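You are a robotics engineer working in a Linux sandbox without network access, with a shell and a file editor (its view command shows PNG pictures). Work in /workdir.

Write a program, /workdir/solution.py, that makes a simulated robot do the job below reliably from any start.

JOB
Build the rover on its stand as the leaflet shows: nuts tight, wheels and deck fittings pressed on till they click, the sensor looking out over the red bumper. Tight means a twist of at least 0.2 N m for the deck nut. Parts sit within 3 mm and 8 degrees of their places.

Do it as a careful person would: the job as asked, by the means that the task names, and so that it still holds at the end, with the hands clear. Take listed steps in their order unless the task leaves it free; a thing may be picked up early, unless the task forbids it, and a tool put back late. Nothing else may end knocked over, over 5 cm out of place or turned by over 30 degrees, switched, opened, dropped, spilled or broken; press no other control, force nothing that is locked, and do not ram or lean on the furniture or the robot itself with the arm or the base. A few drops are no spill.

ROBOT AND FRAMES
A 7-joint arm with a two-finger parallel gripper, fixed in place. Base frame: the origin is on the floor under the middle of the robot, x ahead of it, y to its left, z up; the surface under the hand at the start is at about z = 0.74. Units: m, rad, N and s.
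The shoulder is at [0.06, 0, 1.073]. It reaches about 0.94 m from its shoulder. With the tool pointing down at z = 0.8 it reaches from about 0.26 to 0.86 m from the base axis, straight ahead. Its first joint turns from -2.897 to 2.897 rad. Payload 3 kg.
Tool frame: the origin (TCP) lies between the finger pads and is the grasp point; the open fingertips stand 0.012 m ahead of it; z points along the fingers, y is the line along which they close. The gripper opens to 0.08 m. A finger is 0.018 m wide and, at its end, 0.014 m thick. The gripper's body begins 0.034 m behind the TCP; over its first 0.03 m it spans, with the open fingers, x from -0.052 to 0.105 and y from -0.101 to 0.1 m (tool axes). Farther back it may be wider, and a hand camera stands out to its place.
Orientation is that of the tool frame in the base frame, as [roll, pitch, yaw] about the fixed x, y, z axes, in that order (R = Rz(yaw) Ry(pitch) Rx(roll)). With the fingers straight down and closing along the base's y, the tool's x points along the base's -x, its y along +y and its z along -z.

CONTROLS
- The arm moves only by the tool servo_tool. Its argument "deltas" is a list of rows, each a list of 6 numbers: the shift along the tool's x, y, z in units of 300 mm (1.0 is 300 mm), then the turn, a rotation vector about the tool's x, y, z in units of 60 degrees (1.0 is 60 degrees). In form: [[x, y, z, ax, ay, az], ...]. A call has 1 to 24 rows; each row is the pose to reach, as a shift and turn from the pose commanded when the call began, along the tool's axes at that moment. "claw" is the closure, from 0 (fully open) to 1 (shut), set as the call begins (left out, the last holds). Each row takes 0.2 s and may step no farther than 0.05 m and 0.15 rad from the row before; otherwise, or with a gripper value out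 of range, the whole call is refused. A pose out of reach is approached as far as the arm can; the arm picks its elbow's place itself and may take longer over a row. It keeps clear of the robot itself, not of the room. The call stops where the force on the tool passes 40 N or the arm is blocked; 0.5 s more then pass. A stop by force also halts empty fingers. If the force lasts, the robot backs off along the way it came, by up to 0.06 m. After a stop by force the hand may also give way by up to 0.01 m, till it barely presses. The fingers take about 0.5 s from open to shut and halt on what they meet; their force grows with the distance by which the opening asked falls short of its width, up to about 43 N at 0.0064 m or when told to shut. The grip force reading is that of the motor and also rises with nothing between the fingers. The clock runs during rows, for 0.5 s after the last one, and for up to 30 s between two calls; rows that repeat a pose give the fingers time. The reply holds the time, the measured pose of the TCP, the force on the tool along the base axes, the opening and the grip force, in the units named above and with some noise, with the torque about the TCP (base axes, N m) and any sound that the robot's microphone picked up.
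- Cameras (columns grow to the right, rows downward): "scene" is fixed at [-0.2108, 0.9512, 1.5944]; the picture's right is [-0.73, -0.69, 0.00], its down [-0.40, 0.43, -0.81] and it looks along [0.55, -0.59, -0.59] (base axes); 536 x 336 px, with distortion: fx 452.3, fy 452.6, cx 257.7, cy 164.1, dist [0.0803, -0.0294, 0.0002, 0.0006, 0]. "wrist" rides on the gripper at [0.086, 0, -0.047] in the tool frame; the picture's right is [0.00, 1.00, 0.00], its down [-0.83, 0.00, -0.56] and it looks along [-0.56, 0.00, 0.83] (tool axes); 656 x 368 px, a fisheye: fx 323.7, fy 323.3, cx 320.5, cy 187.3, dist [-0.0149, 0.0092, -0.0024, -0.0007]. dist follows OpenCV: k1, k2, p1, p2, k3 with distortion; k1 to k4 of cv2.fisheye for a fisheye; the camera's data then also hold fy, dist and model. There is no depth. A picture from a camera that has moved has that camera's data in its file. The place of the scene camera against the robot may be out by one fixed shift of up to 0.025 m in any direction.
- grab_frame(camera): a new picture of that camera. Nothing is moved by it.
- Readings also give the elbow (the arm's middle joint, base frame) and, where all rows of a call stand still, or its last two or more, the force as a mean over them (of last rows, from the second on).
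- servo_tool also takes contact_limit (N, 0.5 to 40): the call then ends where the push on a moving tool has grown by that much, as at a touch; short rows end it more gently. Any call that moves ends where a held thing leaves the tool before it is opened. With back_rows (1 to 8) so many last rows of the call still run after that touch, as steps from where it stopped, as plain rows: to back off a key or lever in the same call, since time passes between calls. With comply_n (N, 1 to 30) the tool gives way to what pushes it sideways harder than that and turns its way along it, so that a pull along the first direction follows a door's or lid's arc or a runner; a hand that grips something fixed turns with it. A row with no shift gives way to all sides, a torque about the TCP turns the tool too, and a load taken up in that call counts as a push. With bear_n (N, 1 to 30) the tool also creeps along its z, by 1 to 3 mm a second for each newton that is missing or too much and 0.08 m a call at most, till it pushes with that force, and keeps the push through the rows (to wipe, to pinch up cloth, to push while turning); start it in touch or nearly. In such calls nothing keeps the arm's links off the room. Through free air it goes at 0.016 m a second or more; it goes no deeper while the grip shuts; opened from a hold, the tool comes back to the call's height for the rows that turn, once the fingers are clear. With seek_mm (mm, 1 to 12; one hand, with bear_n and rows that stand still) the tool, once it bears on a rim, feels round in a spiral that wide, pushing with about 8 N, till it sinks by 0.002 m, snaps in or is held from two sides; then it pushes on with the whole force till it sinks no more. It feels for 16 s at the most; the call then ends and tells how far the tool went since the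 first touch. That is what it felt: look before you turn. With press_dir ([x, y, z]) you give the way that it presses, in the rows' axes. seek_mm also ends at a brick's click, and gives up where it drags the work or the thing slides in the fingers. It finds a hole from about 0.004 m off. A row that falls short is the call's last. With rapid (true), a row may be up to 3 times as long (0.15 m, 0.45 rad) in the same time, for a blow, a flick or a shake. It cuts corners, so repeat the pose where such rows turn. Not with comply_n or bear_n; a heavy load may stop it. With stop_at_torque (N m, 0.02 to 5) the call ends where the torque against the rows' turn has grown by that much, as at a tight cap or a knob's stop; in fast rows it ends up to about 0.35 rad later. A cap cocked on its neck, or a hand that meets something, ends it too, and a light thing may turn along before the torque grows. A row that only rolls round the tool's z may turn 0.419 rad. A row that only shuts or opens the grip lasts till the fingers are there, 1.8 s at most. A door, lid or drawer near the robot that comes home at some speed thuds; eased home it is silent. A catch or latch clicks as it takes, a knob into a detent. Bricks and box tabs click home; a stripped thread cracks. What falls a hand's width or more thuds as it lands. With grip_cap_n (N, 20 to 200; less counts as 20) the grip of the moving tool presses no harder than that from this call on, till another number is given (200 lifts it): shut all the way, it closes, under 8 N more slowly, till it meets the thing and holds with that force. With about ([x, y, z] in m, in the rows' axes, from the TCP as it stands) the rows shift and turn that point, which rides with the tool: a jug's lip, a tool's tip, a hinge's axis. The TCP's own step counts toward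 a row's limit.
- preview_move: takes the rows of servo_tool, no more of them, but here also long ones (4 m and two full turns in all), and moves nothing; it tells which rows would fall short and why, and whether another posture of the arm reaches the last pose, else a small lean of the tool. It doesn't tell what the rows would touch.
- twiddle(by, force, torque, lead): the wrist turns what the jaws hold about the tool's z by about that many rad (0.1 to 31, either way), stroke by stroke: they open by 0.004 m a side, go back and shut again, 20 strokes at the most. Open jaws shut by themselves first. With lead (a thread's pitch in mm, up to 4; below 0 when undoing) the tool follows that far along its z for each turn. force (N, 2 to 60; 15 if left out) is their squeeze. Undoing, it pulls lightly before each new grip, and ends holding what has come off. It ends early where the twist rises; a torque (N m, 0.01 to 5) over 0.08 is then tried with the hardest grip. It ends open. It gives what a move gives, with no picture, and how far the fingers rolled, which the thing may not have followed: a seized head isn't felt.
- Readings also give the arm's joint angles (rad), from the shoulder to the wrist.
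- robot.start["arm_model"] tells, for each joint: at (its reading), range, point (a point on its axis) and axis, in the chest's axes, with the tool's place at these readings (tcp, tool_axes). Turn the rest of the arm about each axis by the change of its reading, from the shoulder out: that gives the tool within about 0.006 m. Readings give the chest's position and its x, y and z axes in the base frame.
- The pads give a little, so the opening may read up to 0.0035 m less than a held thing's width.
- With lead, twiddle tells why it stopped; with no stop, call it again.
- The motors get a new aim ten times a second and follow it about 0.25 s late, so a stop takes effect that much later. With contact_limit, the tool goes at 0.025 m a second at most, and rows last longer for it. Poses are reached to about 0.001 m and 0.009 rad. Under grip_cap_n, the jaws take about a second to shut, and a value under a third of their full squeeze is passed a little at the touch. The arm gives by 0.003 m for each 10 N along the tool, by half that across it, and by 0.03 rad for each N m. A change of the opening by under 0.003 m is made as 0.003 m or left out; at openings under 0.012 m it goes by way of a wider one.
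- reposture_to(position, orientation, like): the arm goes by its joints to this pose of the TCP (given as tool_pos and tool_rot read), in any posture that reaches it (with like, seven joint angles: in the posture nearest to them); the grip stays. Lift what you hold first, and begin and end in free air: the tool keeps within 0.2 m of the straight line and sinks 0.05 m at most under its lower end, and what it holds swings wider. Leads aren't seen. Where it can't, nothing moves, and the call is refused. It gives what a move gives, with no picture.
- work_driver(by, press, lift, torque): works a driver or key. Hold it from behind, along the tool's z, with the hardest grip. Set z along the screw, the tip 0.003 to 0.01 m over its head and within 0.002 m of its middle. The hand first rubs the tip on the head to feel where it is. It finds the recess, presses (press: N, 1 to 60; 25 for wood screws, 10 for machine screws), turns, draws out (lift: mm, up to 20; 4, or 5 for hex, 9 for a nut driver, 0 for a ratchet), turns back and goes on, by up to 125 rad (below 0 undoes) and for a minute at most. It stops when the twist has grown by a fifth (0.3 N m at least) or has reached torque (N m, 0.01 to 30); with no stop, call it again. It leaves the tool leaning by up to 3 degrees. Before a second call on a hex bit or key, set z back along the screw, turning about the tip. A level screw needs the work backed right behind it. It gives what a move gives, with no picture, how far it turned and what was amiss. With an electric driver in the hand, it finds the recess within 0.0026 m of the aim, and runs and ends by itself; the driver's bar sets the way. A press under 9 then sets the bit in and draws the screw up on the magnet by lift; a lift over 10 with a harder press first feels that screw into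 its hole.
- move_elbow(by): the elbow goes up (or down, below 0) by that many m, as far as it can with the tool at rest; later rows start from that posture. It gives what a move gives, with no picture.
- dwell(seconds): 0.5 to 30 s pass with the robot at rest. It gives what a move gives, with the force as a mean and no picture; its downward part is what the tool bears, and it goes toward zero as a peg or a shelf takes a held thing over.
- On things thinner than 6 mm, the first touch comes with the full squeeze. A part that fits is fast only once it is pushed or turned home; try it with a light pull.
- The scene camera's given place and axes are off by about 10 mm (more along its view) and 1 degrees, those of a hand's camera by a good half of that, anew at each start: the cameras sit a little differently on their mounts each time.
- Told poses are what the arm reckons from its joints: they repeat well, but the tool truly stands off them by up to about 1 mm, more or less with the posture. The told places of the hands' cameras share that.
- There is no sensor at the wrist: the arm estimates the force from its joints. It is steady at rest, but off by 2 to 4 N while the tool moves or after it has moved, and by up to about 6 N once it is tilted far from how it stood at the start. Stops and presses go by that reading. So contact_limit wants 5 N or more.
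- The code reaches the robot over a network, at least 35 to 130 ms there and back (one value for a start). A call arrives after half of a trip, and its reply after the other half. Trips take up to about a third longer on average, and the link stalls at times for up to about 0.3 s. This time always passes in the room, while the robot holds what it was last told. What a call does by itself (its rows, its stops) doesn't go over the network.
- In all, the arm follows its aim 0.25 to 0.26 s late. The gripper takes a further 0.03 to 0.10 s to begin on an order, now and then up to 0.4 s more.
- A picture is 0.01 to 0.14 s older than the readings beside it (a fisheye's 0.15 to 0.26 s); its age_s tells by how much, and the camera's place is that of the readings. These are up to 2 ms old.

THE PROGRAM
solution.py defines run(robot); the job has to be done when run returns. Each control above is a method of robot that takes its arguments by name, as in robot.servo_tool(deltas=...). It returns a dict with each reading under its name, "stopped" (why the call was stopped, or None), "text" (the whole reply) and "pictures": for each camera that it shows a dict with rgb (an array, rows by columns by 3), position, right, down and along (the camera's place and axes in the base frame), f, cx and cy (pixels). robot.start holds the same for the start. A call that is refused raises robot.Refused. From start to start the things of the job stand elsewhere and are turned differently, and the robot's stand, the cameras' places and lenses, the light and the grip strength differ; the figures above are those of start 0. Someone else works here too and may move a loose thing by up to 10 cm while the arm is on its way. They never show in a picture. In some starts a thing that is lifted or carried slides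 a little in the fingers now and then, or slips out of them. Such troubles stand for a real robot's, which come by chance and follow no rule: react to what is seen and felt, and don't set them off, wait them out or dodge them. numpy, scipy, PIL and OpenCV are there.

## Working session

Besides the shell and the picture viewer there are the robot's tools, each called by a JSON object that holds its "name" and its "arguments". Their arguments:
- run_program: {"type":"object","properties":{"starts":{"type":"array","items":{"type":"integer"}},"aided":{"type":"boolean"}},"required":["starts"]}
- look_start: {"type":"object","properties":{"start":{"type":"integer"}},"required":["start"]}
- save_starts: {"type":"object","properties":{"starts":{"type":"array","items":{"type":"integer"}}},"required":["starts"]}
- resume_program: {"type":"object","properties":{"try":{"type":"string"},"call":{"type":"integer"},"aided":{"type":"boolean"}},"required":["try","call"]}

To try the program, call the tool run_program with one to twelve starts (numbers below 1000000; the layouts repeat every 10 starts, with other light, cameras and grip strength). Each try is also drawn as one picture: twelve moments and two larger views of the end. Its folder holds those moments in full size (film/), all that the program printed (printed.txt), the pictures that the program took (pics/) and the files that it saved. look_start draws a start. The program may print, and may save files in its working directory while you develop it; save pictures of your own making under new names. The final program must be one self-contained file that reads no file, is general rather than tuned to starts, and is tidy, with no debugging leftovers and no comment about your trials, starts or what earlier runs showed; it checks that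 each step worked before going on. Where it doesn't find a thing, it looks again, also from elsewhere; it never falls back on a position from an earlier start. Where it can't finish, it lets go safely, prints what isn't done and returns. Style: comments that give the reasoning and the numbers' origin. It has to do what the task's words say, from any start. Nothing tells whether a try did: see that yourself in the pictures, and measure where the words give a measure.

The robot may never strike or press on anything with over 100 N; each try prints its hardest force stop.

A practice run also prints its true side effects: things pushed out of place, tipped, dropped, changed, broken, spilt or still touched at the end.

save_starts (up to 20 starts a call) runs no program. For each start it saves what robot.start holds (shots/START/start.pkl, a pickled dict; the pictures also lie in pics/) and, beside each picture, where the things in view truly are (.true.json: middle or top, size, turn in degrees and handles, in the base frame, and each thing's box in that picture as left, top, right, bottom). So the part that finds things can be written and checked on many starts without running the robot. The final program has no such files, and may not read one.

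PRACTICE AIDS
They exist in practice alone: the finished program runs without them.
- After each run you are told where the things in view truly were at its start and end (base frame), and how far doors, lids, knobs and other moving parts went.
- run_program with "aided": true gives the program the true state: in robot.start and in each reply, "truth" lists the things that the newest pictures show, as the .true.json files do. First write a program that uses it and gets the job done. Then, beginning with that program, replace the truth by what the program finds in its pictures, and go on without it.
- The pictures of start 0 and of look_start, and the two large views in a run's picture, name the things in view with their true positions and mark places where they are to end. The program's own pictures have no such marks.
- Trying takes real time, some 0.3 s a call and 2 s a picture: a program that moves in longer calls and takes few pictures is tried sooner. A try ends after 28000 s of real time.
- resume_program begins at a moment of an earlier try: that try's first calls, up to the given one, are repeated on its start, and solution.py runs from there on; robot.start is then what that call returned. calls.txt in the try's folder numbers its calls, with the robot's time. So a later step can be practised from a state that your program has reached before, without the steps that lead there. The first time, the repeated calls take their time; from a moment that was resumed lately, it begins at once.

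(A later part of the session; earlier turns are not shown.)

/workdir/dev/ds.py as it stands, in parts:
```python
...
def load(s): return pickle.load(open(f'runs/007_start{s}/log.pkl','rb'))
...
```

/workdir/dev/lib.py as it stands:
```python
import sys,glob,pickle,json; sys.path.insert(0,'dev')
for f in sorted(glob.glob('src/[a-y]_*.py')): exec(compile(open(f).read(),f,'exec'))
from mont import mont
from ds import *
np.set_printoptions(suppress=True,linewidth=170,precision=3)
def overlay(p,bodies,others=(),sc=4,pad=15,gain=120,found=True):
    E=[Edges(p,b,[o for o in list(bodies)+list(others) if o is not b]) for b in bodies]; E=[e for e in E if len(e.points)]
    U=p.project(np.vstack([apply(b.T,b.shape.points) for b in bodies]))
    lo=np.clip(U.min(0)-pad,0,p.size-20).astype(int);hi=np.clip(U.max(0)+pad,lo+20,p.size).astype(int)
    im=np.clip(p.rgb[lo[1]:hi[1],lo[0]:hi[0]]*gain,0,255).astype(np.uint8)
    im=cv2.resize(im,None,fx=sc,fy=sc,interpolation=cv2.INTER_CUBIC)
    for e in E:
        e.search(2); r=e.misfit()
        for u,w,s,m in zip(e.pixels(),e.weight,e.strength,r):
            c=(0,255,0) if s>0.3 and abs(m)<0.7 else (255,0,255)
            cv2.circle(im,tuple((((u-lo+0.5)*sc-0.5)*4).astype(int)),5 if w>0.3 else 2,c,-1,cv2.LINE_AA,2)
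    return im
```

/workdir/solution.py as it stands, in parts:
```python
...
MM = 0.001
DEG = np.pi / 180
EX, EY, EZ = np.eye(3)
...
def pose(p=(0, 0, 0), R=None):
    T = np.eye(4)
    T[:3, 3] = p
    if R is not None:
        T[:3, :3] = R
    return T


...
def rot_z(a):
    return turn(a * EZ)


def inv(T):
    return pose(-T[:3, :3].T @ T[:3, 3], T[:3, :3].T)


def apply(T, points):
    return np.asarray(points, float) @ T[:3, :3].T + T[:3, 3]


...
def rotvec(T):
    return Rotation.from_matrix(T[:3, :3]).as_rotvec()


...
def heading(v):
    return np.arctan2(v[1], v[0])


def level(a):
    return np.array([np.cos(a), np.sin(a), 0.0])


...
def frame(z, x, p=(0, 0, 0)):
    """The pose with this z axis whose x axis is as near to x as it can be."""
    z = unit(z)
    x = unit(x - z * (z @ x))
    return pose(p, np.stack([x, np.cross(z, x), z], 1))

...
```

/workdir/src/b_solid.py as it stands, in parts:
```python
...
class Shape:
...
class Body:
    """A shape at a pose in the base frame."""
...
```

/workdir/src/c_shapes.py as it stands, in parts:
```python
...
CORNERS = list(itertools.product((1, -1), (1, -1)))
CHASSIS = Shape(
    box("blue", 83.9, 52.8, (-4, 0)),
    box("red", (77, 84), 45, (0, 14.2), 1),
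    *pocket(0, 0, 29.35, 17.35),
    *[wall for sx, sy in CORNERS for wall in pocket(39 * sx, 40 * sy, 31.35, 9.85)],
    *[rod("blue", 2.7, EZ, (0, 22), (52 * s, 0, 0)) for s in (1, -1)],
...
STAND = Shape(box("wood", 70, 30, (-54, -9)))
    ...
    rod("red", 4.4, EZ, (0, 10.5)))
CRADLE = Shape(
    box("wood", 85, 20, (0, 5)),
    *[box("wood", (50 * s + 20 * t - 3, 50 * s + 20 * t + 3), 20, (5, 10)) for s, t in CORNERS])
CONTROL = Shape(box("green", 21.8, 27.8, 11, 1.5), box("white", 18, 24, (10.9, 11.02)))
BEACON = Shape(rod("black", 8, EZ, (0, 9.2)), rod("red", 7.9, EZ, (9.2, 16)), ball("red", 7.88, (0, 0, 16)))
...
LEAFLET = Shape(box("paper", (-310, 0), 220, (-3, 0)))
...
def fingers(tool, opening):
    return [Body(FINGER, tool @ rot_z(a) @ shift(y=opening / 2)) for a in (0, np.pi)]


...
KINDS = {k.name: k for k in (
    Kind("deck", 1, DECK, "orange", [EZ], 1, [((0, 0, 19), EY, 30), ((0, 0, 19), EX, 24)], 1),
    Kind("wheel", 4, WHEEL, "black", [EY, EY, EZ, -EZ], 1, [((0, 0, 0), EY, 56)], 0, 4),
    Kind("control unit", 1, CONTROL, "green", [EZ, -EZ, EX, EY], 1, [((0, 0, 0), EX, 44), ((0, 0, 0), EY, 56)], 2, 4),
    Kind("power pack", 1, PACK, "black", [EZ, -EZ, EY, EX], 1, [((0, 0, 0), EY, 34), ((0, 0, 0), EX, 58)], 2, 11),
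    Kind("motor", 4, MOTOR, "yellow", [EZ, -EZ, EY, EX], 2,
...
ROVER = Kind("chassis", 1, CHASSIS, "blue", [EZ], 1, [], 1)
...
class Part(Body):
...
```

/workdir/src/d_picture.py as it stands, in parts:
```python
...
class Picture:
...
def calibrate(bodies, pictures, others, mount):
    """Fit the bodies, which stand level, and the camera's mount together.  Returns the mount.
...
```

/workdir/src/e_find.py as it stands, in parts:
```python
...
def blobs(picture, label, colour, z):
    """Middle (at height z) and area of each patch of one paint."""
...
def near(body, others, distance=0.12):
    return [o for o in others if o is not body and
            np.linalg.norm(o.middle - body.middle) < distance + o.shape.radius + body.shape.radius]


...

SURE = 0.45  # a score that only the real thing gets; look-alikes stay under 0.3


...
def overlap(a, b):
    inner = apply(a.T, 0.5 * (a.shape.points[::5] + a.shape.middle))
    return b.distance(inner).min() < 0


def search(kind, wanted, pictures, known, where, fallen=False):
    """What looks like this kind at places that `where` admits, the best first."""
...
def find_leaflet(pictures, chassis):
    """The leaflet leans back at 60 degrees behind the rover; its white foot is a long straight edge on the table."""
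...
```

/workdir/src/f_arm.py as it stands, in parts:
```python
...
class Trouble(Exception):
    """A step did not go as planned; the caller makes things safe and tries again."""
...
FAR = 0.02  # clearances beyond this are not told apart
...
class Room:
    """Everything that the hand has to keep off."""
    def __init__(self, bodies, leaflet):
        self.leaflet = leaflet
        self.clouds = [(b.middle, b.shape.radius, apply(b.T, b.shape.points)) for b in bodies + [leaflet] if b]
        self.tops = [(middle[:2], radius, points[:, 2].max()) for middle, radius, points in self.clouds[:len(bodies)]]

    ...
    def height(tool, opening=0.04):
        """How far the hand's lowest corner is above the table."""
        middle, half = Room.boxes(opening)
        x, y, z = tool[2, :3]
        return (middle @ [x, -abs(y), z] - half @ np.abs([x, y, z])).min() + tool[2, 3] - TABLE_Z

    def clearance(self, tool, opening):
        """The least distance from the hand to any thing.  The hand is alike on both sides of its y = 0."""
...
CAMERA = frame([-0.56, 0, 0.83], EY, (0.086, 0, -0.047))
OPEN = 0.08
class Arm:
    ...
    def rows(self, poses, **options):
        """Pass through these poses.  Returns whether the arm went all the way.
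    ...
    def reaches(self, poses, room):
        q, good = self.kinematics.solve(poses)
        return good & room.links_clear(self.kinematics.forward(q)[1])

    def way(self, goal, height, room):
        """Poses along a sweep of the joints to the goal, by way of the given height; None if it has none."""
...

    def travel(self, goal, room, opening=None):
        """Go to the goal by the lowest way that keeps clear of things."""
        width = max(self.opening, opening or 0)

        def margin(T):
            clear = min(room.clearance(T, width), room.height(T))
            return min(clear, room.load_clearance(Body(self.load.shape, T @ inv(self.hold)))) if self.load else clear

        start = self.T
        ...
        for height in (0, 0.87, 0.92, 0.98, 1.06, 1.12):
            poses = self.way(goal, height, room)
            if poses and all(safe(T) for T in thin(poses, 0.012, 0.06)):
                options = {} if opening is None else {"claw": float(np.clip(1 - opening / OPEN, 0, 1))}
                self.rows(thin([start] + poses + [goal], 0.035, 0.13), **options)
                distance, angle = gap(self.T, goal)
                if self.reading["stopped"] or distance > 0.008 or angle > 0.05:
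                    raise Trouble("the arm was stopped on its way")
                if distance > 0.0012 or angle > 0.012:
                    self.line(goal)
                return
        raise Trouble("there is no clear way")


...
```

```bash
cd /workdir && cat dev/t9.py dev/kin.py dev/e4.py dev/e3.py dev/ds.py dev/t1.py dev/t10.py; ls runs runs/*_start0 | head -80; cat shots/0/pics/000_scene.true.json | head -c 3500
```

```text
exec(open('dev/lib.py').read())
def tool_of(r): return pose(r['tool_pos'], Rotation.from_euler('xyz', r['tool_rot']).as_matrix())
cal=pickle.load(open('dev/cal.pkl','rb'));LAY=json.load(open('dev/layouts.json'))
NM={'power pack':'power pack','drive motor':'motor','rover deck':'deck','spacer':'spacer','deck nut':'nut','rover wheel':'wheel','beacon light':'beacon','ctl':'control unit','sensor':'sensor'}
for s in [int(a) for a in sys.argv[1:]]:
    L=load(s);P=[Picture(l[1]['pictures']['wrist'],cal[s][0],fingers(tool_of(l[2]),0.08)) for l in L[:11]]
    tr=[(NM[t['name']],t['centre']) for t in TRUTH[s] if t['name'] in NM]+[(NM[p[0]],p[1]) for p in LAY[str(s%10)]['parts'] if p[0] in('sensor','ctl')]
    C=cal[s][1];known=[Body(CHASSIS,C),Body(STAND,C)];t0=time.time()
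    def where(p):
        q=apply(inv(C),p);return -0.2<q[0]<0.3 and abs(q[1])<0.6
    print('\nstart',s)
    for k in KINDS.values():
        t=time.time();F=search(k,k.count,P,known,where)
        known+=[p for p in F[:k.count] if p.score>0.25]
        print('  ',k.name[:4],round(time.time()-t,1),[(round(float(p.score),2),int(1000*min(np.linalg.norm(p.middle-c) for n,c in tr if n==k.name))) for p in F[:k.count+1]],end='')
    if s==int(sys.argv[1]): mont([(RGB[p.labels]*160).clip(0,255).astype(np.uint8) for p in P[1:7]],3,'v/a.png',0.9)

class Kinematics:
    def __init__(self, start):
        model = start["arm_model"]
        chest = pose(start["chest position"], np.array(start["chest axes"]).T)
        self.at = np.array(model["at"])
        self.low, self.high = np.array(model["range"]).T
        self.points = apply(chest, model["point"])
        self.axes = unit(np.array(model["axis"]) @ chest[:3, :3].T)
        tool = np.array(model["tool_axes"])
        self.home = chest @ frame(tool[2], tool[0], model["tcp"])
        self.shoulder = self.points[0]

    def forward(self, q):
        """Tool poses, joint points and joint axes for a batch of postures."""
        n = len(q)
        R, p = np.tile(np.eye(3), (n, 1, 1)), np.zeros((n, 3))
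        points, axes = np.zeros((n, 7, 3)), np.zeros((n, 7, 3))
        for j in range(7):
            points[:, j], axes[:, j] = R @ self.points[j] + p, R @ self.axes[j]
            R = R @ Rotation.from_rotvec(np.outer(q[:, j] - self.at[j], self.axes[j])).as_matrix()
            p = points[:, j] - R @ self.points[j]
        T = np.tile(np.eye(4), (n, 1, 1))
        T[:, :3, :3], T[:, :3, 3] = R, p
        return T @ self.home, points, axes

    def seed(self, T):
        """The plain elbow-up posture that faces each pose."""
        q = np.tile([0.0, 0.6, 0.0, 1.9, 0.0, 0.6, 0.0], (len(T), 1))
        wrist = T[:, :3, 3] - 0.2 * T[:, :3, 2] - self.shoulder
        q[:, 0] = np.arctan2(wrist[:, 1], wrist[:, 0])
        now = self.forward(q)[0]
        spin = Rotation.from_matrix(now[:, :3, :3].transpose(0, 2, 1) @ T[:, :3, :3]).as_quat()
        middle = (self.low[6] + self.high[6]) / 2
        q[:, 6] = middle + wrap(2 * np.arctan2(spin[:, 2], spin[:, 3]) - middle)
        return q

    def solve(self, T, q=None, margin=0.06):
        """Damped least squares for a batch of poses: postures, and which are reached."""
        T = np.asarray(T)
        q = self.seed(T) if q is None else np.array(np.broadcast_to(q, (len(T), 7)))
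        low, high = self.low + margin, self.high - margin
        low[3] = 0.5  # the elbow is stretched at 0.47 rad
        q = np.clip(q, low, high)
        free = np.ones_like(q)
        for _ in range(40):
            now, points, axes = self.forward(q)
            spin = Rotation.from_matrix(T[:, :3, :3] @ now[:, :3, :3].transpose(0, 2, 1)).as_rotvec()
            error = np.hstack([T[:, :3, 3] - now[:, :3, 3], 0.3 * spin])
            good = np.linalg.norm(error, axis=1) < 0.0005
            if good.all():
                break
            J = np.concatenate([np.cross(axes, now[:, None, :3, 3] - points), 0.3 * axes], 2)
            for _ in range(2):  # a joint that is at its end and pushed outward sits the step out
                W = J * free[:, :, None]
                A = W.transpose(0, 2, 1) @ W + 0.0004 * np.eye(6)
                step = (W @ np.linalg.solve(A, error[:, :, None]))[:, :, 0]
                push = (J @ error[:, :, None])[:, :, 0] * (1 - free) + step
                free = 1.0 - (((q <= low) & (push < 0)) | ((q >= high) & (push > 0)))
            step /= np.maximum(1, np.abs(step).max(1, keepdims=True) / 0.4)
            q = np.clip(q + step, low, high)
        return q, good

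CAM0 = pose((0.086,0,-0.047), frame([-0.5619,0,0.8272],EY)[:3,:3])
def tool_of(r): return pose(r['tool_pos'], Rotation.from_euler('xyz', r['tool_rot']).as_matrix())
class Arm:
    def __init__(s,robot):
        s.r=robot; s.last=robot.start; s.kin=Kinematics(robot.start); s.log=[]
    @property
    def T(s): return tool_of(s.last)
    @property
    def q(s): return np.array(s.last['joint angles'])
    def rows(s,P,**kw):
        for i in range(0,len(P),24):
            T0=inv(s.T if i==0 else P[i-1])
            rows=[list((T0@B)[:3,3]/0.3)+list(rotvec(T0@B)/(60*DEG)) for B in P[i:i+24]]
            s.last=s.r.servo_tool(deltas=rows,**kw)
            if s.last['stopped'] or 'out of reach' in s.last['text']:
                if 'contact_limit' not in kw: print('STOP',s.last['text'].split('\n')[8:])
                return False
        return True
    def line(s,T,step=0.045,rstep=0.14,**kw):
        d,a=gap(s.T,T); n=max(1,int(np.ceil(max(d/step,a/rstep))))
        return s.rows([blend(s.T,T,k/n) for k in range(1,n+1)],**kw)
    def joint(s,T):
        q,ok=s.kin.solve([T])
        if not ok[0]: print('no ik'); return False
        q0,_=s.kin.solve([s.T])
        if abs(q0[0,6]-s.q[6])>3: q0=s.q[None]
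        F=s.kin.forward(q0+np.linspace(0,1,200)[:,None]*(q-q0))[0]
        P=[];prev=s.T
        for a,b in zip(F[:-1],F[1:]):
            d,an=gap(prev,b)
            if d>0.047 or an>0.14: P.append(a); prev=a
        return s.rows(P+[F[-1]])
    def snap(s,name='',cam='wrist'):
        time.sleep(0.7)
        r=s.r.grab_frame(camera=cam); s.log.append((name,r,s.last))
        return r
    def save(s):
        import pickle; pickle.dump(s.log,open('log.pkl','wb'))
def view(target,dist,az,tilt,roll=0):
    """camera looks at target, tilted from straight down toward azimuth az; the fingers are toward az+roll"""
    d=np.sin(tilt)*level(az)-np.cos(tilt)*EZ
    C=frame(d,np.cross(level(az+roll),d),np.asarray(target)-dist*d)
    return C@inv(CAM0)
def run(robot):
    a=Arm(robot)
    tr=[t for t in robot.start['truth']]
    lay=min(LAY.values(),key=lambda l:sum(min(np.linalg.norm(np.subtract(t['centre'],p[1])) for p in l['parts']) for t in tr))
    c=np.array(lay['ch']+[0.785]); az=heading(c); back=lay['yaw']+np.pi
    t=time.time()
    def look(name,target,dist,az,tilts,roll=0):
        for tl in tilts:
            T=view(target,dist,az,tl*DEG,roll)
            if a.kin.solve([T])[1][0]:
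                a.joint(T); a.snap(name); return
        print('none',name)
    for daz in [-44,-22,0,22,44]:
        look('survey',0.62*level(az+daz*DEG)+0.74*EZ,0.38,az+daz*DEG,[15])
    look('chassis',c,0.22,back,[10,20])
    look('chassis',c,0.21,back+60*DEG,[35])
    look('chassis',c,0.21,back+100*DEG,[20])
    look('chassis',c,0.2,back,[45])
    look('chassis',c,0.21,back-60*DEG,[35])
    look('chassis',c,0.21,back-100*DEG,[20])
    for name,p,yaw in sorted(lay['parts'],key=lambda p:heading(p[1])):
        p=np.array(p)
        look(name,p,0.19,heading(p)+0.5,[15,25,35,45])
        if name in('sensor','ctl','rover deck','rover wheel','power pack'): look(name,p,0.19,heading(p)-0.7,[35,45,55])
    a.save(); print(time.time()-t)
def run(robot):
    a=Arm(robot)
    t=time.time()
    P=np.array([0.66,-0.42,0.87])
    a.line(moved(a.T,[0,-0.2,0]))
    B=lambda az:frame(-EZ,-level(az),P)
    a.joint(B(-0.56))
    print(a.last['tool_pos'],a.last['tool_rot'])
    for k in range(3):
        a.last=robot.dwell(seconds=0.5); print('dwell',a.last['tool_pos'],a.last['tool_rot'],a.last['force'])
    for k in range(4):
        a.line(B(-0.56)); D=inv(B(-0.56))@a.T; print('corr',np.round(D[:3,3]*1000,2),np.round(rotvec(D)*1000,1),a.last['force'])
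    for dx in [0.3,0.6,0.9,0.6,0.3,0,1,0]:
        G=B(-0.56)@shift(dx*MM);a.line(G); D=inv(G)@a.T; print('small',dx,np.round(D[:3,3]*1000,2),np.round(rotvec(D)*1000,1),a.last['force'])
    a.line(a.T,claw=0.75)
    def touch(T,name,z0):
        if not a.joint(T): return
        T=T.copy();T[2,3]=z0; a.line(T,step=0.03); T[2,3]=0.735
        a.line(T,contact_limit=6,step=0.004); r=a.last
        print(name,'z %.4f'%(r['tool_pos'][2]-0.74),r['force'],r['wrist_torque'],np.round(r['joint angles'],2),np.round(np.degrees(rotvec(inv(T)@a.T)),1), r['clock'],r['stopped'] and r['stopped'][15:70])
        T[2,3]=P[2]; a.line(T)
    touch(B(-0.56),'y0',0.77)
    for d in [40,45,55]:
        touch(moved(B(-0.56),[0.1,-0.08,0])@rot_y(-d*DEG),'ylow%d'%d,0.805)
    for d in [15,25,35,50]:
        touch(B(-0.56)@rot_x(d*DEG),'x%d'%d,0.765+max(0,0.115*np.sin(np.radians(d))-0.034*np.cos(np.radians(d))))
    for d in [45,52,60,70,80]:
        touch(moved(B(1.0),[-0.05,0.12,0])@rot_y(d*DEG),'yhigh%d'%d,0.775 if d<50 else 0.81)
    print(time.time()-t,a.last['text'])
    t=a.last['clock']
    q,ok=a.kin.solve([moved(B(-0.3),[-0.2,0.3,0.15])])
    T=a.kin.forward(q)[0][0]
    r=robot.reposture_to(position=list(T[:3,3]),orientation=list(Rotation.from_matrix(T[:3,:3]).as_euler('xyz')),like=list(q[0]))
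    print(q,r['clock']-t,r['text'])
import pickle,json,numpy as np
STARTS=[0,1,12,23,4,5,6,7,38,29]
def load(s): return pickle.load(open(f'runs/007_start{s}/log.pkl','rb'))
TRUTH={int(k):v for k,v in json.load(open('dev/truth.json')).items()}
exec(open('dev/lib.py').read())
LAY=json.load(open('dev/layouts.json'))
out={}
for s in STARTS:
    L=load(s);P=[Picture(l[1]['pictures']['wrist']) for l in L if l[0]=='chassis']
    p=P[0];m=((p.rgb[...,2]>1.6*p.rgb[...,0])|((p.rgb[...,0]>3.5*p.rgb[...,1])&(p.rgb[...,0]>0.6))).astype(np.uint8)
    m=cv2.morphologyEx(m,cv2.MORPH_CLOSE,np.ones((5,5)))
    n,lab,st,ce=cv2.connectedComponentsWithStats(m);k=1+np.argmax(st[1:,4])
    Q=p.on_plane(np.argwhere(lab==k)[:,::-1],0.797)[:,:2].astype(np.float32)
    c,wh,a=cv2.minAreaRect(Q); a=a*DEG+(np.pi/2 if wh[0]<wh[1] else 0)
    if level(a)[:2]@c>0:a+=np.pi
    b=Body(CHASSIS,pose([*c,0.794])@rot_z(a)); t=time.time()
    M,ag=calibrate([b],P,[Body(STAND,b.T)],np.eye(4))
    P+=[Picture(l[1]['pictures']['wrist']) for l in L if l[0]=='survey']
    for p in P:p.T=p.told@M
    M,ag=calibrate([b],P,[Body(STAND,b.T)],M)
    print(s,M[:3,3]*1000,rotvec(M)*1000,b.T[:3,3].round(4),heading(b.T[:,0])/DEG,round(ag,2),round(time.time()-t,1))
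    out[s]=(M,b.T,[p.T for p in P])
    if s==1: mont([overlay(p,[b,Body(STAND,b.T)],sc=2.6,gain=170) for p in P[:4]],2,'v/a.png')
pickle.dump(out,open('dev/cal.pkl','wb'))
exec(open('dev/lib.py').read())
def tool_of(r): return pose(r['tool_pos'], Rotation.from_euler('xyz', r['tool_rot']).as_matrix())
cal=pickle.load(open('dev/cal.pkl','rb'));ims=[]
for s in STARTS:
    L=load(s);P=[Picture(l[1]['pictures']['wrist'],cal[s][0],fingers(tool_of(l[2]),0.08)) for l in L[:6]]
    t=time.time();b=find_leaflet(P,Body(CHASSIS,cal[s][1]))
    if b is None: print(s,'none');continue
    D=inv(cal[s][1])@b.T;print(s,D[:3,3],heading(D[:,0])/DEG,time.time()-t)
    p=Picture(pickle.load(open(f'shots/{s}/start.pkl','rb'))['pictures']['scene']) if s%2 else P[2]
    im=np.clip(p.rgb*120,0,255).astype(np.uint8)
    for u in p.project(apply(b.T@LEAFLET.solids[0].T,LEAFLET.solids[0].edges(.005)[:,:3])):cv2.circle(im,tuple(u.astype(int)),1,(255,0,255),-1)
    ims.append(im)
mont(ims,4,'v/a.png',0.65)
runs:
002_start1
003_start0
005_start0
006_start0
007_start0
007_start1
007_start12
007_start23
007_start29
007_start38
007_start4
007_start5
007_start6
007_start7
008_start5

runs/003_start0:
calls.txt
film
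film.png
log.pkl
pics
printed.txt
solution.py

runs/005_start0:
calls.txt
film
film.png
log.pkl
pics
printed.txt
solution.py

runs/006_start0:
calls.txt
film
film.png
pics
printed.txt
solution.py

runs/007_start0:
calls.txt
film
film.png
log.pkl
pics
printed.txt
solution.py
{"time_s": 0.0, "things": [{"name": "power pack", "centre": [0.572, 0.292, 0.749], "size": [0.034, 0.058, 0.019], "yaw": -106.0, "tilt": 0, "foot_top_z": [0.74, 0.759], "box": [202, 186, 221, 205]}, {"name": "drive motor", "centre": [0.453, 0.334, 0.751], "size": [0.062, 0.022, 0.035], "yaw": 4.0, "tilt": 90, "foot_top_z": [0.74, 0.762], "box": [222, 212, 244, 230]}, {"name": "drive motor", "centre": [0.331, 0.385, 0.751], "size": [0.062, 0.022, 0.035], "yaw": 172.0, "tilt": 90, "foot_top_z": [0.74, 0.762], "box": [240, 243, 263, 266]}, {"name": "drive motor", "centre": [0.312, 0.313, 0.751], "size": [0.062, 0.022, 0.035], "yaw": 19.0, "tilt": 90, "foot_top_z": [0.74, 0.762], "box": [263, 238, 287, 256]}, {"name": "drive motor", "centre": [0.537, 0.397, 0.751], "size": [0.062, 0.022, 0.035], "yaw": 173.0, "tilt": 90, "foot_top_z": [0.74, 0.762], "box": [179, 210, 198, 230]}, {"name": "rover deck", "centre": [0.481, -0.001, 0.75], "size": [0.1, 0.192, 0.02], "yaw": -89.0, "tilt": 0, "foot_top_z": [0.74, 0.76], "box": [267, 148, 334, 187]}, {"name": "spacer", "centre": [0.448, 0.245, 0.751], "size": [0.015, 0.014, 0.022], "yaw": -12.0, "tilt": 0, "foot_top_z": [0.74, 0.762], "box": [252, 202, 258, 211]}, {"name": "spacer", "centre": [0.448, 0.537, 0.751], "size": [0.015, 0.014, 0.022], "yaw": -49.0, "tilt": 0, "foot_top_z": [0.74, 0.762], "box": [167, 260, 174, 272]}, {"name": "rover wheel", "centre": [0.524, 0.487, 0.773], "size": [0.056, 0.056, 0.02], "yaw": 30.0, "tilt": 90, "foot_top_z": [0.739, 0.806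], "box": [155, 223, 178, 244]}, {"name": "rover wheel", "centre": [0.434, -0.176, 0.773], "size": [0.056, 0.056, 0.02], "yaw": 8.0, "tilt": 90, "foot_top_z": [0.739, 0.806], "box": [337, 133, 354, 150]}, {"name": "rover wheel", "centre": [0.61, 0.537, 0.773], "size": [0.056, 0.056, 0.02], "yaw": 30.0, "tilt": 90, "foot_top_z": [0.739, 0.806], "box": [117, 216, 141, 237]}, {"name": "rover wheel", "centre": [0.533, -0.163, 0.773], "size": [0.056, 0.056, 0.02], "yaw": 8.0, "tilt": 90, "foot_top_z": [0.739, 0.806], "box": [310, 124, 327, 141]}, {"name": "deck nut", "centre": [0.549, -0.097, 0.747], "size": [0.026, 0.026, 0.014], "yaw": -8.0, "tilt": 0, "foot_top_z": [0.74, 0.754], "box": [298, 141, 306, 148]}, {"name": "beacon light", "centre": [0.29, 0.238, 0.748], "size": [0.016, 0.016, 0.024], "yaw": 14.0, "tilt": 90, "foot_top_z": [0.74, 0.756], "box": [296, 230, 306, 238]}, {"name": "deck nut", "centre": [0.451, -0.256, 0.747], "size": [0.026, 0.026, 0.014], "yaw": -37.0, "tilt": 0, "foot_top_z": [0.74, 0.754], "box": [350, 133, 358, 139]}, {"name": "beacon light", "centre": [0.456, -0.106, 0.748], "size": [0.016, 0.016, 0.024], "yaw": -161.0, "tilt": 90, "foot_top_z": [0.74, 0.756], "box": [322, 151, 330, 157]}]}
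```

View /workdir/start0/pics/000_wrist.png

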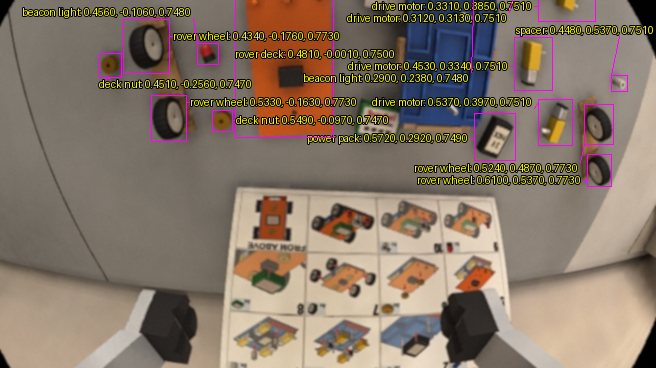

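View /workdir/start0/pics/000_scene.png

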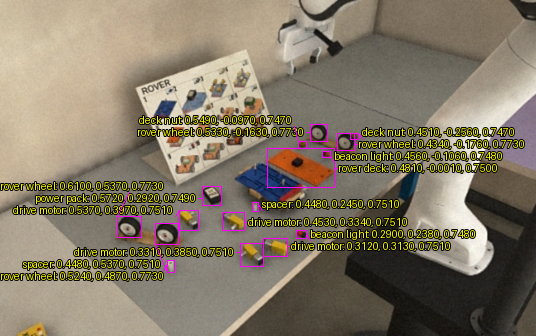

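```bash
cd /workdir && cat runs/008_start5/printed.txt | tail -40; cat runs/008_start5/calls.txt | head -20; python3 - <<'E'
import pickle
s=pickle.load(open('shots/0/start.pkl','rb'));print(s.keys());print(s['text'])
L=pickle.load(open('runs/007_start0/log.pkl','rb'));print(L[0][2].keys());print(L[0][2]['text']);print(L[0][1].keys(),L[0][1]['text'])
E
```

```text
z it found no way there; nothing moved
z it found no way there; nothing moved
z it found no way there; nothing moved
z it found no way there; nothing moved
1 6.1 s reposture_to
2 6.9 s grab_frame
3 9.8 s reposture_to
4 10.6 s grab_frame
5 15.1 s reposture_to
6 15.8 s grab_frame
7 18.5 s reposture_to
8 19.3 s grab_frame
9 21.2 s servo_tool
10 22.0 s grab_frame
11 23.6 s servo_tool
12 24.4 s grab_frame
13 26.0 s servo_tool
14 26.8 s grab_frame
15 28.5 s servo_tool
16 29.3 s grab_frame
17 30.9 s servo_tool
18 31.8 s grab_frame
dict_keys(['stopped', 'text', 'clock', 'tool_pos', 'tool_rot', 'force', 'wrist_torque', 'grip_width', 'grasp_force', 'joint angles', 'elbow', 'chest position', 'chest axes', 'pictures', 'arm_model'])
clock: 0.0
tool_pos: [0.4754, 0.0336, 1.0972]
tool_rot: [-3.141, 0.0, 3.141]
force: [0.0, 0.0, 0.0]
wrist_torque: [0.0, 0.0, 0.0]
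grip_width: 0.08
grasp_force: 0.1
joint angles: [0.065, -0.419, 0.014, 2.435, 0.007, 1.126, 0.075]
elbow: [0.0072, -0.0021, 1.395]
chest position: [0.0001, 0.0001, 1.0731]
chest axes: [[1.0, 0.0, 0.0], [0.0, 1.0, 0.0], [0.0, 0.0, 1.0]]
dict_keys(['stopped', 'text', 'clock', 'tool_pos', 'tool_rot', 'force', 'wrist_torque', 'grip_width', 'grasp_force', 'joint angles', 'elbow', "joints allow a turn about the tool's z of", 'chest position', 'chest axes', 'truth', 'pictures'])
clock: 2.1
tool_pos: [0.5374, -0.2371, 1.0342]
tool_rot: [3.14, -0.34, 2.724]
force: [-2.4, -0.5, -0.3]
wrist_torque: [-0.08, -0.23, -0.07]
grip_width: 0.08
grasp_force: 0.0
joint angles: [-0.213, 0.199, -0.262, 1.869, 0.033, 1.421, -0.072]
elbow: [0.193, -0.0509, 1.3669]
joints allow a turn about the tool's z of: [2.094, -3.491]
chest position: [0.0, 0.0002, 1.0731]
chest axes: [[1.0, -0.0001, 0.0001], [0.0001, 1.0, -0.0001], [-0.0001, 0.0001, 1.0]]
dict_keys(['stopped', 'text', 'taken', 'truth', 'pictures']) taken
```

```bash
cd /workdir && python3 - <<'E'
import re
s=open('src/c_shapes.py').read()
s=s.replace('''CRADLE = Shape(
    box("wood", 85, 20, (0, 5)),
    *[box("wood", (50 * s + 20 * t - 3, 50 * s + 20 * t + 3), 20, (5, 10)) for s, t in CORNERS])
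''','''# One wheel's half of a cradle: the board and two chocks.
CRADLE = Shape(box("wood", 50, 20, (0, 5)), *[box("wood", (17 * s, 23 * s), 20, (5, 10)) for s in (1, -1)])
''')
open('src/c_shapes.py','w').write(s)
s=open('src/f_arm.py').read()
s=s.replace('''        self.leaflet = leaflet
        self.clouds''','''        self.leaflet = leaflet
        self.floor = 0 if leaflet else 0.27  # till the leaflet is found, the hand stays above its height
        self.clouds''')
s=s.replace('''            clear = min(room.clearance(T, width), room.height(T))
''','''            clear = min(room.clearance(T, width), room.height(T) - room.floor)
''')
open('src/f_arm.py','w').write(s)
E
cat > src/h_scene.py <<'E'


# ---------------------------------------------------------------------------
# What lies where
# ---------------------------------------------------------------------------
HIGH, CLOSE = 0.38, 0.21  # viewing distances: from above the leaflet, and for exact poses


class Scene:
    def __init__(self, arm):
        self.arm = arm
        self.chassis = self.leaflet = self.table = None
        self.fixed, self.parts = [], []

    def bodies(self, *but):
        return [b for b in self.fixed + self.parts if b is not self.arm.load and b not in but]

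    def room(self, *but):
        return Room(self.bodies(*but), self.leaflet)

    def loose(self, kind=None):
        return [p for p in self.parts if not p.fitted and kind in (None, p.kind)]

    def at(self, x, y):
        """The point on the table at this place in the chassis' axes."""
        return np.r_[apply(self.chassis.T, [x, y, 0])[:2], TABLE_Z]

    def look(self, target, distance, facing=None, tilt=15):
        """A picture of the target, as nearly from this distance, heading and tilt as the arm can; None if it can't."""
        facing = heading(target) if facing is None else facing
        room, views = self.room(), []
        for more, turned, steeper in itertools.product((0, 0.05, 0.1), (0, 25, -25, 50, -50, 90, -90), (0, 15, 30)):
            ahead = level(facing + turned * DEG)
            along = np.sin((tilt + steeper) * DEG) * ahead - np.cos((tilt + steeper) * DEG) * EZ
            camera = frame(along, np.cross(ahead, along), target - (distance + more) * along)
            views.append((500 * more + abs(turned) + 1.2 * steeper, camera @ inv(CAMERA)))
        views = [T for _, T in sorted(views, key=lambda v: v[0]) if room.height(T) > room.floor + 0.012]
        views = [T for T, ok in zip(views, self.arm.reaches(views, room)) if ok] if views else []
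        for T in itertools.islice((T for T in views if room.clearance(T, OPEN) > 0.9 * FAR), 4):
            try:
                self.arm.travel(T, room, exact=False)
                return self.arm.picture()
            except Trouble as trouble:
                note("look:", trouble)  #D
                continue
        return None

    def find_chassis(self):
        """Look at the blue patches of the first pictures, then all over the table.  Returns the picture that shows it."""
        first = self.arm.reading["pictures"]
        pictures = Picture(first["scene"]), Picture(first["wrist"], hand=fingers(self.arm.T, self.arm.opening))
        patches = [b for p in pictures for b in blobs(p, p.labels, ROVER.key, ROVER.rests[0][2, 3])]
        spots = [spot for spot, area in sorted(patches, key=lambda b: -b[1])
                 if area > 0.002 and 0.3 < np.hypot(*spot[:2]) < 0.9]
        for spot in spots[:3] + [0.6 * level(a * DEG) for a in (0, 30, -30, 60, -60)]:
            picture = self.look(np.r_[spot[:2], TABLE_Z], HIGH)
            found = search(ROVER, 1, [picture], [], lambda p: True) if picture else []
            note("chassis", spot, [p.score for p in found])  #D
            if found and found[0].score > 0.2:
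                self.chassis = found[0]
                self.fixed = [self.chassis, Body(STAND, self.chassis.T)]
                return picture
        raise Trouble("the chassis is nowhere to be seen")

    def survey(self):
        """Find the chassis, the leaflet and the parts, and true up the camera's mount on the way."""
        pictures = [self.find_chassis()]
        back = heading(-self.chassis.T[:, 0])
        pictures += [self.look(self.at(-0.03, y), HIGH) for y in (-0.16, -0.36, 0.16, 0.36)]
        pictures = [p for p in pictures if p]
        self.leaflet = find_leaflet(pictures, self.chassis)
        if not self.leaflet:
            pictures += filter(None, [self.look(self.at(-0.2, y), HIGH + 0.05, back) for y in (0.15, -0.15)])
            self.leaflet = find_leaflet(pictures, self.chassis)
        if not self.leaflet:
            raise Trouble("the leaflet, which the arm has to keep off, is nowhere to be seen")
        middle = self.chassis.middle
        close = [p for p in (self.look(middle, CLOSE, back + a * DEG, tilt) for a, tilt in
                             ((100, 20), (55, 35), (0, 15), (-55, 35), (-100, 20))) if p]
        for views in (close, close + pictures):
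            self.arm.mount, share = calibrate([self.chassis], views, self.fixed[1:], self.arm.mount)
            self.fixed[1].T = self.chassis.T
            for picture in pictures:
                picture.T = picture.told @ self.arm.mount
        note("mount", self.arm.mount[:3, 3] / MM, rotvec(self.arm.mount) / MM, share, self.chassis.T[:3, 3])  #D
        if share < 0.4:
            raise Trouble("the chassis does not look as the leaflet shows it")
        self.gather(pictures + close)
        for views in self.sweeps():
            if not self.missing():
                break
            self.gather(views, fallen=True)
        for wheel in self.loose(KINDS["wheel"]):
            self.fixed.append(Body(CRADLE, pose(np.r_[wheel.T[:2, 3], TABLE_Z]) @ rot_z(heading(wheel.T[:, 2]) + np.pi / 2)))
        outline = np.vstack([apply(b.T, b.shape.points)[:, :2] for b in self.bodies()])
        self.table = cv2.convexHull(outline.astype(np.float32))

    def sweeps(self):
        """Sets of pictures of the whole work place, each from another side."""
        for turned in (45, -45):
            spots = [self.at(x, y) for y in (-0.4, -0.2, 0, 0.2, 0.4) for x in (0.13, -0.13)]
            yield [p for p in (self.look(spot, 0.27, heading(spot) + turned * DEG, 20) for spot in spots) if p]

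    def missing(self):
        return {kind: n for kind in KINDS.values() if (n := kind.count - sum(p.kind is kind for p in self.parts)) > 0}

    def on_table(self, spot):
        x, y, _ = apply(inv(self.chassis.T), spot)
        return abs(x) < 0.4 and abs(y) < 0.7 and apply(inv(self.leaflet.T), spot)[2] > -0.01

    def gather(self, pictures, fallen=False):
        """Add the missing parts that these pictures show.  A doubtful one gets a close look first."""
        doubtful = []
        for kind, wanted in self.missing().items():
            found = search(kind, wanted, pictures, self.bodies() + [self.leaflet], self.on_table, fallen)
            note("gather", kind.name, [round(p.score, 2) for p in found])  #D
            self.parts += [p for p in found[:wanted] if p.score > SURE]
            doubtful += [p for p in found[:wanted + 2] if p.score <= SURE]
        for guess in sorted(doubtful, key=lambda p: -p.score):
            if guess.kind in self.missing() and not any(overlap(guess, p) for p in near(guess, self.parts, 0)):
                picture = self.look(guess.middle, CLOSE - 0.03)
                found = search(guess.kind, 1, [picture], self.bodies() + [self.leaflet],
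                               lambda spot: np.linalg.norm(spot - guess.middle) < 0.03, fallen) if picture else []
                note("close", guess.kind.name, guess.middle, guess.score, [round(p.score, 2) for p in found])  #D
                self.parts += [p for p in found[:1] if p.score > FAIR]
E
python3 - <<'E'
s=open('/workdir/src/e_find.py').read()
s=s.replace('''SURE = 0.45  # a score that only the real thing gets; look-alikes stay under 0.3
''','''SURE = 0.45  # a score that only the real thing gets, even from afar
FAIR = 0.33  # look-alikes stay under 0.3
''')
open('/workdir/src/e_find.py','w').write(s)
s=open('/workdir/src/f_arm.py').read()
s=s.replace("def travel(self, goal, room, opening=None):","def travel(self, goal, room, opening=None, exact=True):")
s=s.replace("if distance > 0.0012 or angle > 0.012:","if exact and (distance > 0.0012 or angle > 0.012):")
open('/workdir/src/f_arm.py','w').write(s)
E
cat > src/z_dev.py <<'E'


# ---- development hooks -----------------------------------------------------
import pickle, base64, zlib, traceback
np.set_printoptions(suppress=True, linewidth=200, precision=4)
SHAPES = dict(CHASSIS=CHASSIS, STAND=STAND, CRADLE=CRADLE, LEAFLET=LEAFLET)
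DEV = dict(calls=0, log=[], clock=0, pics=0)


def note(*a):
    print(f"[{DEV['calls']} t{DEV['clock']:.0f} c{time.process_time():.0f}]",
          *[round(float(x), 4) if isinstance(x, (float, np.floating)) else x for x in a], flush=True)


def mm(T):
    return f"{np.round(T[:3, 3] / MM, 2)} {np.round(rotvec(T) / DEG, 2)}"


class Spy:
    def __init__(self, robot):
        self._r, self.start, self.Refused = robot, dict(robot.start), robot.Refused

    def __getattr__(self, name):
        def call(**k):
            DEV["calls"] += 1
            r = getattr(self._r, name)(**k)
            DEV["clock"] = r.get("clock", DEV["clock"])
            if name == "grab_frame":
                DEV["pics"] += 1
                DEV["truth"] = r.get("truth")
                arm = DEV["job"].arm
                pickle.dump(dict(data=r["pictures"], truth=r.get("truth"), state=freeze(DEV["job"])),
                            open(f"p{DEV['calls']:04d}.pkl", "wb"))
            else:
                extra = [l for l in r["text"].split("\n") if l.split(":")[0] not in (
                    "clock", "tool_pos", "tool_rot", "force", "wrist_torque", "grip_width", "grasp_force", "joint angles",
                    "elbow", "chest position", "chest axes", "joints allow a turn about the tool's z of")]
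                o = {a: (np.round(b, 3) if a != "deltas" else len(b)) for a, b in k.items()}
                if extra or set(k) - {"deltas", "claw"}:
                    note("   ", name, o, "F", r["force"], "M", r["wrist_torque"], "w", r["grip_width"], extra)
            return r
        return call


def freeze(job):
    sc, arm = job.scene, job.arm
    names = {id(v): k for k, v in SHAPES.items()}
    plain = lambda o: {k: v for k, v in vars(o).items() if k not in ("shape", "kind")}
    return dict(calls=DEV["calls"], mount=arm.mount, model=DEV["model"], table=sc.table,
                reading={k: v for k, v in arm.reading.items() if k not in ("pictures", "truth")},
                leaflet=sc.leaflet and sc.leaflet.T, fixed=[(names[id(b.shape)], b.T) for b in sc.fixed],
                parts=[(p.kind.name, plain(p)) for p in sc.parts],
                load=sc.parts.index(arm.load) if arm.load else None, hold=arm.hold,
                seats=[[sc.parts.index(z.part) if z.part in sc.parts else None for z in step] for step in job.steps])


def thaw(job, S):
    sc, arm = job.scene, job.arm
    DEV["calls"], arm.mount, sc.table = S["calls"], S["mount"], S["table"]
    sc.leaflet = None if S["leaflet"] is None else Body(LEAFLET, S["leaflet"])
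    if S["fixed"]:
        sc.chassis = Part(ROVER, S["fixed"][0][1])
        sc.fixed = [sc.chassis] + [Body(SHAPES[n], T) for n, T in S["fixed"][1:]]
    for n, v in S["parts"]:
        p = Part(KINDS[n], v["T"])
        vars(p).update(v)
        sc.parts.append(p)
    arm.load, arm.hold = None if S["load"] is None else sc.parts[S["load"]], S["hold"]
    for step, row in zip(job.steps, S["seats"]):
        for z, i in zip(step, row):
            z.part = None if i is None else sc.parts[i]


def checkpoint(job, what=""):
    job.arm.rows([job.arm.T])
    pickle.dump(freeze(job), open(f"s{DEV['calls']:04d}.pkl", "wb"))
    note("== CHECKPOINT", DEV["calls"], what)


def truly(body):
    t = [t for t in DEV.get("truth") or [] if "centre" in t]
    if not t:
        return ""
    b = min(t, key=lambda t: np.linalg.norm(t["centre"] - body.middle))
    return f"truth {b['name']} off {np.round((body.middle - b['centre']) / MM, 1)} yaw {b.get('yaw')} tilt {b.get('tilt')}"


STATE = None  #STATE
SCRIPT = None  #SCRIPT


def run(robot):
    spy = Spy(robot)
    S = STATE and pickle.loads(zlib.decompress(base64.b64decode(STATE)))
    if S:
        spy.start = {**S["reading"], **{k: v for k, v in robot.start.items()}, **S["model"]}
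    DEV["model"] = {k: spy.start[k] for k in ("arm_model", "chest position", "chest axes")}
    job = DEV["job"] = Job(spy)
    if S:
        thaw(job, S)
    try:
        if SCRIPT:
            exec(SCRIPT, {**globals(), "job": job, "arm": job.arm, "scene": job.scene})
        else:
            job.run()
    except Exception:
        print(traceback.format_exc())
    note("end; pictures", DEV["pics"])
E
cat > dev/build.py <<'E'
"""build.py [final] | [state.pkl] [script.py]"""
import sys,glob,re,base64,zlib
a=sys.argv[1:]
final='final' in a
src=''.join(open(f).read() for f in sorted(glob.glob('/workdir/src/[a-%s]_*.py'%('y' if final else 'z'))))
if final:
    src=''.join(l for l in src.splitlines(True) if not l.rstrip().endswith('#D'))
else:
    for x in a:
        if x.endswith('.pkl'): src=src.replace('STATE = None  #STATE','STATE = %r'%base64.b64encode(zlib.compress(open(x,'rb').read())).decode())
        if x.endswith('.py'): src=src.replace('SCRIPT = None  #SCRIPT','SCRIPT = %r'%open(x).read())
compile(src,'solution.py','exec')
open('/workdir/solution.py','w').write(src)
print(len(src.splitlines()),'lines')
E
cat > src/i_job.py <<'E'


class Job:
    def __init__(self, robot):
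        self.arm = Arm(robot)
        self.scene = Scene(self.arm)
        self.steps = seats()

    def run(self):
        self.scene.survey()
        checkpoint(self, "survey")  #D
        note(self.scene.missing() and [k.name for k in self.scene.missing()])
E
sed -i "s/\[a-y\]_/[a-z]_/" dev/lib.py; python3 dev/build.py
```

```text
1569 lines
```

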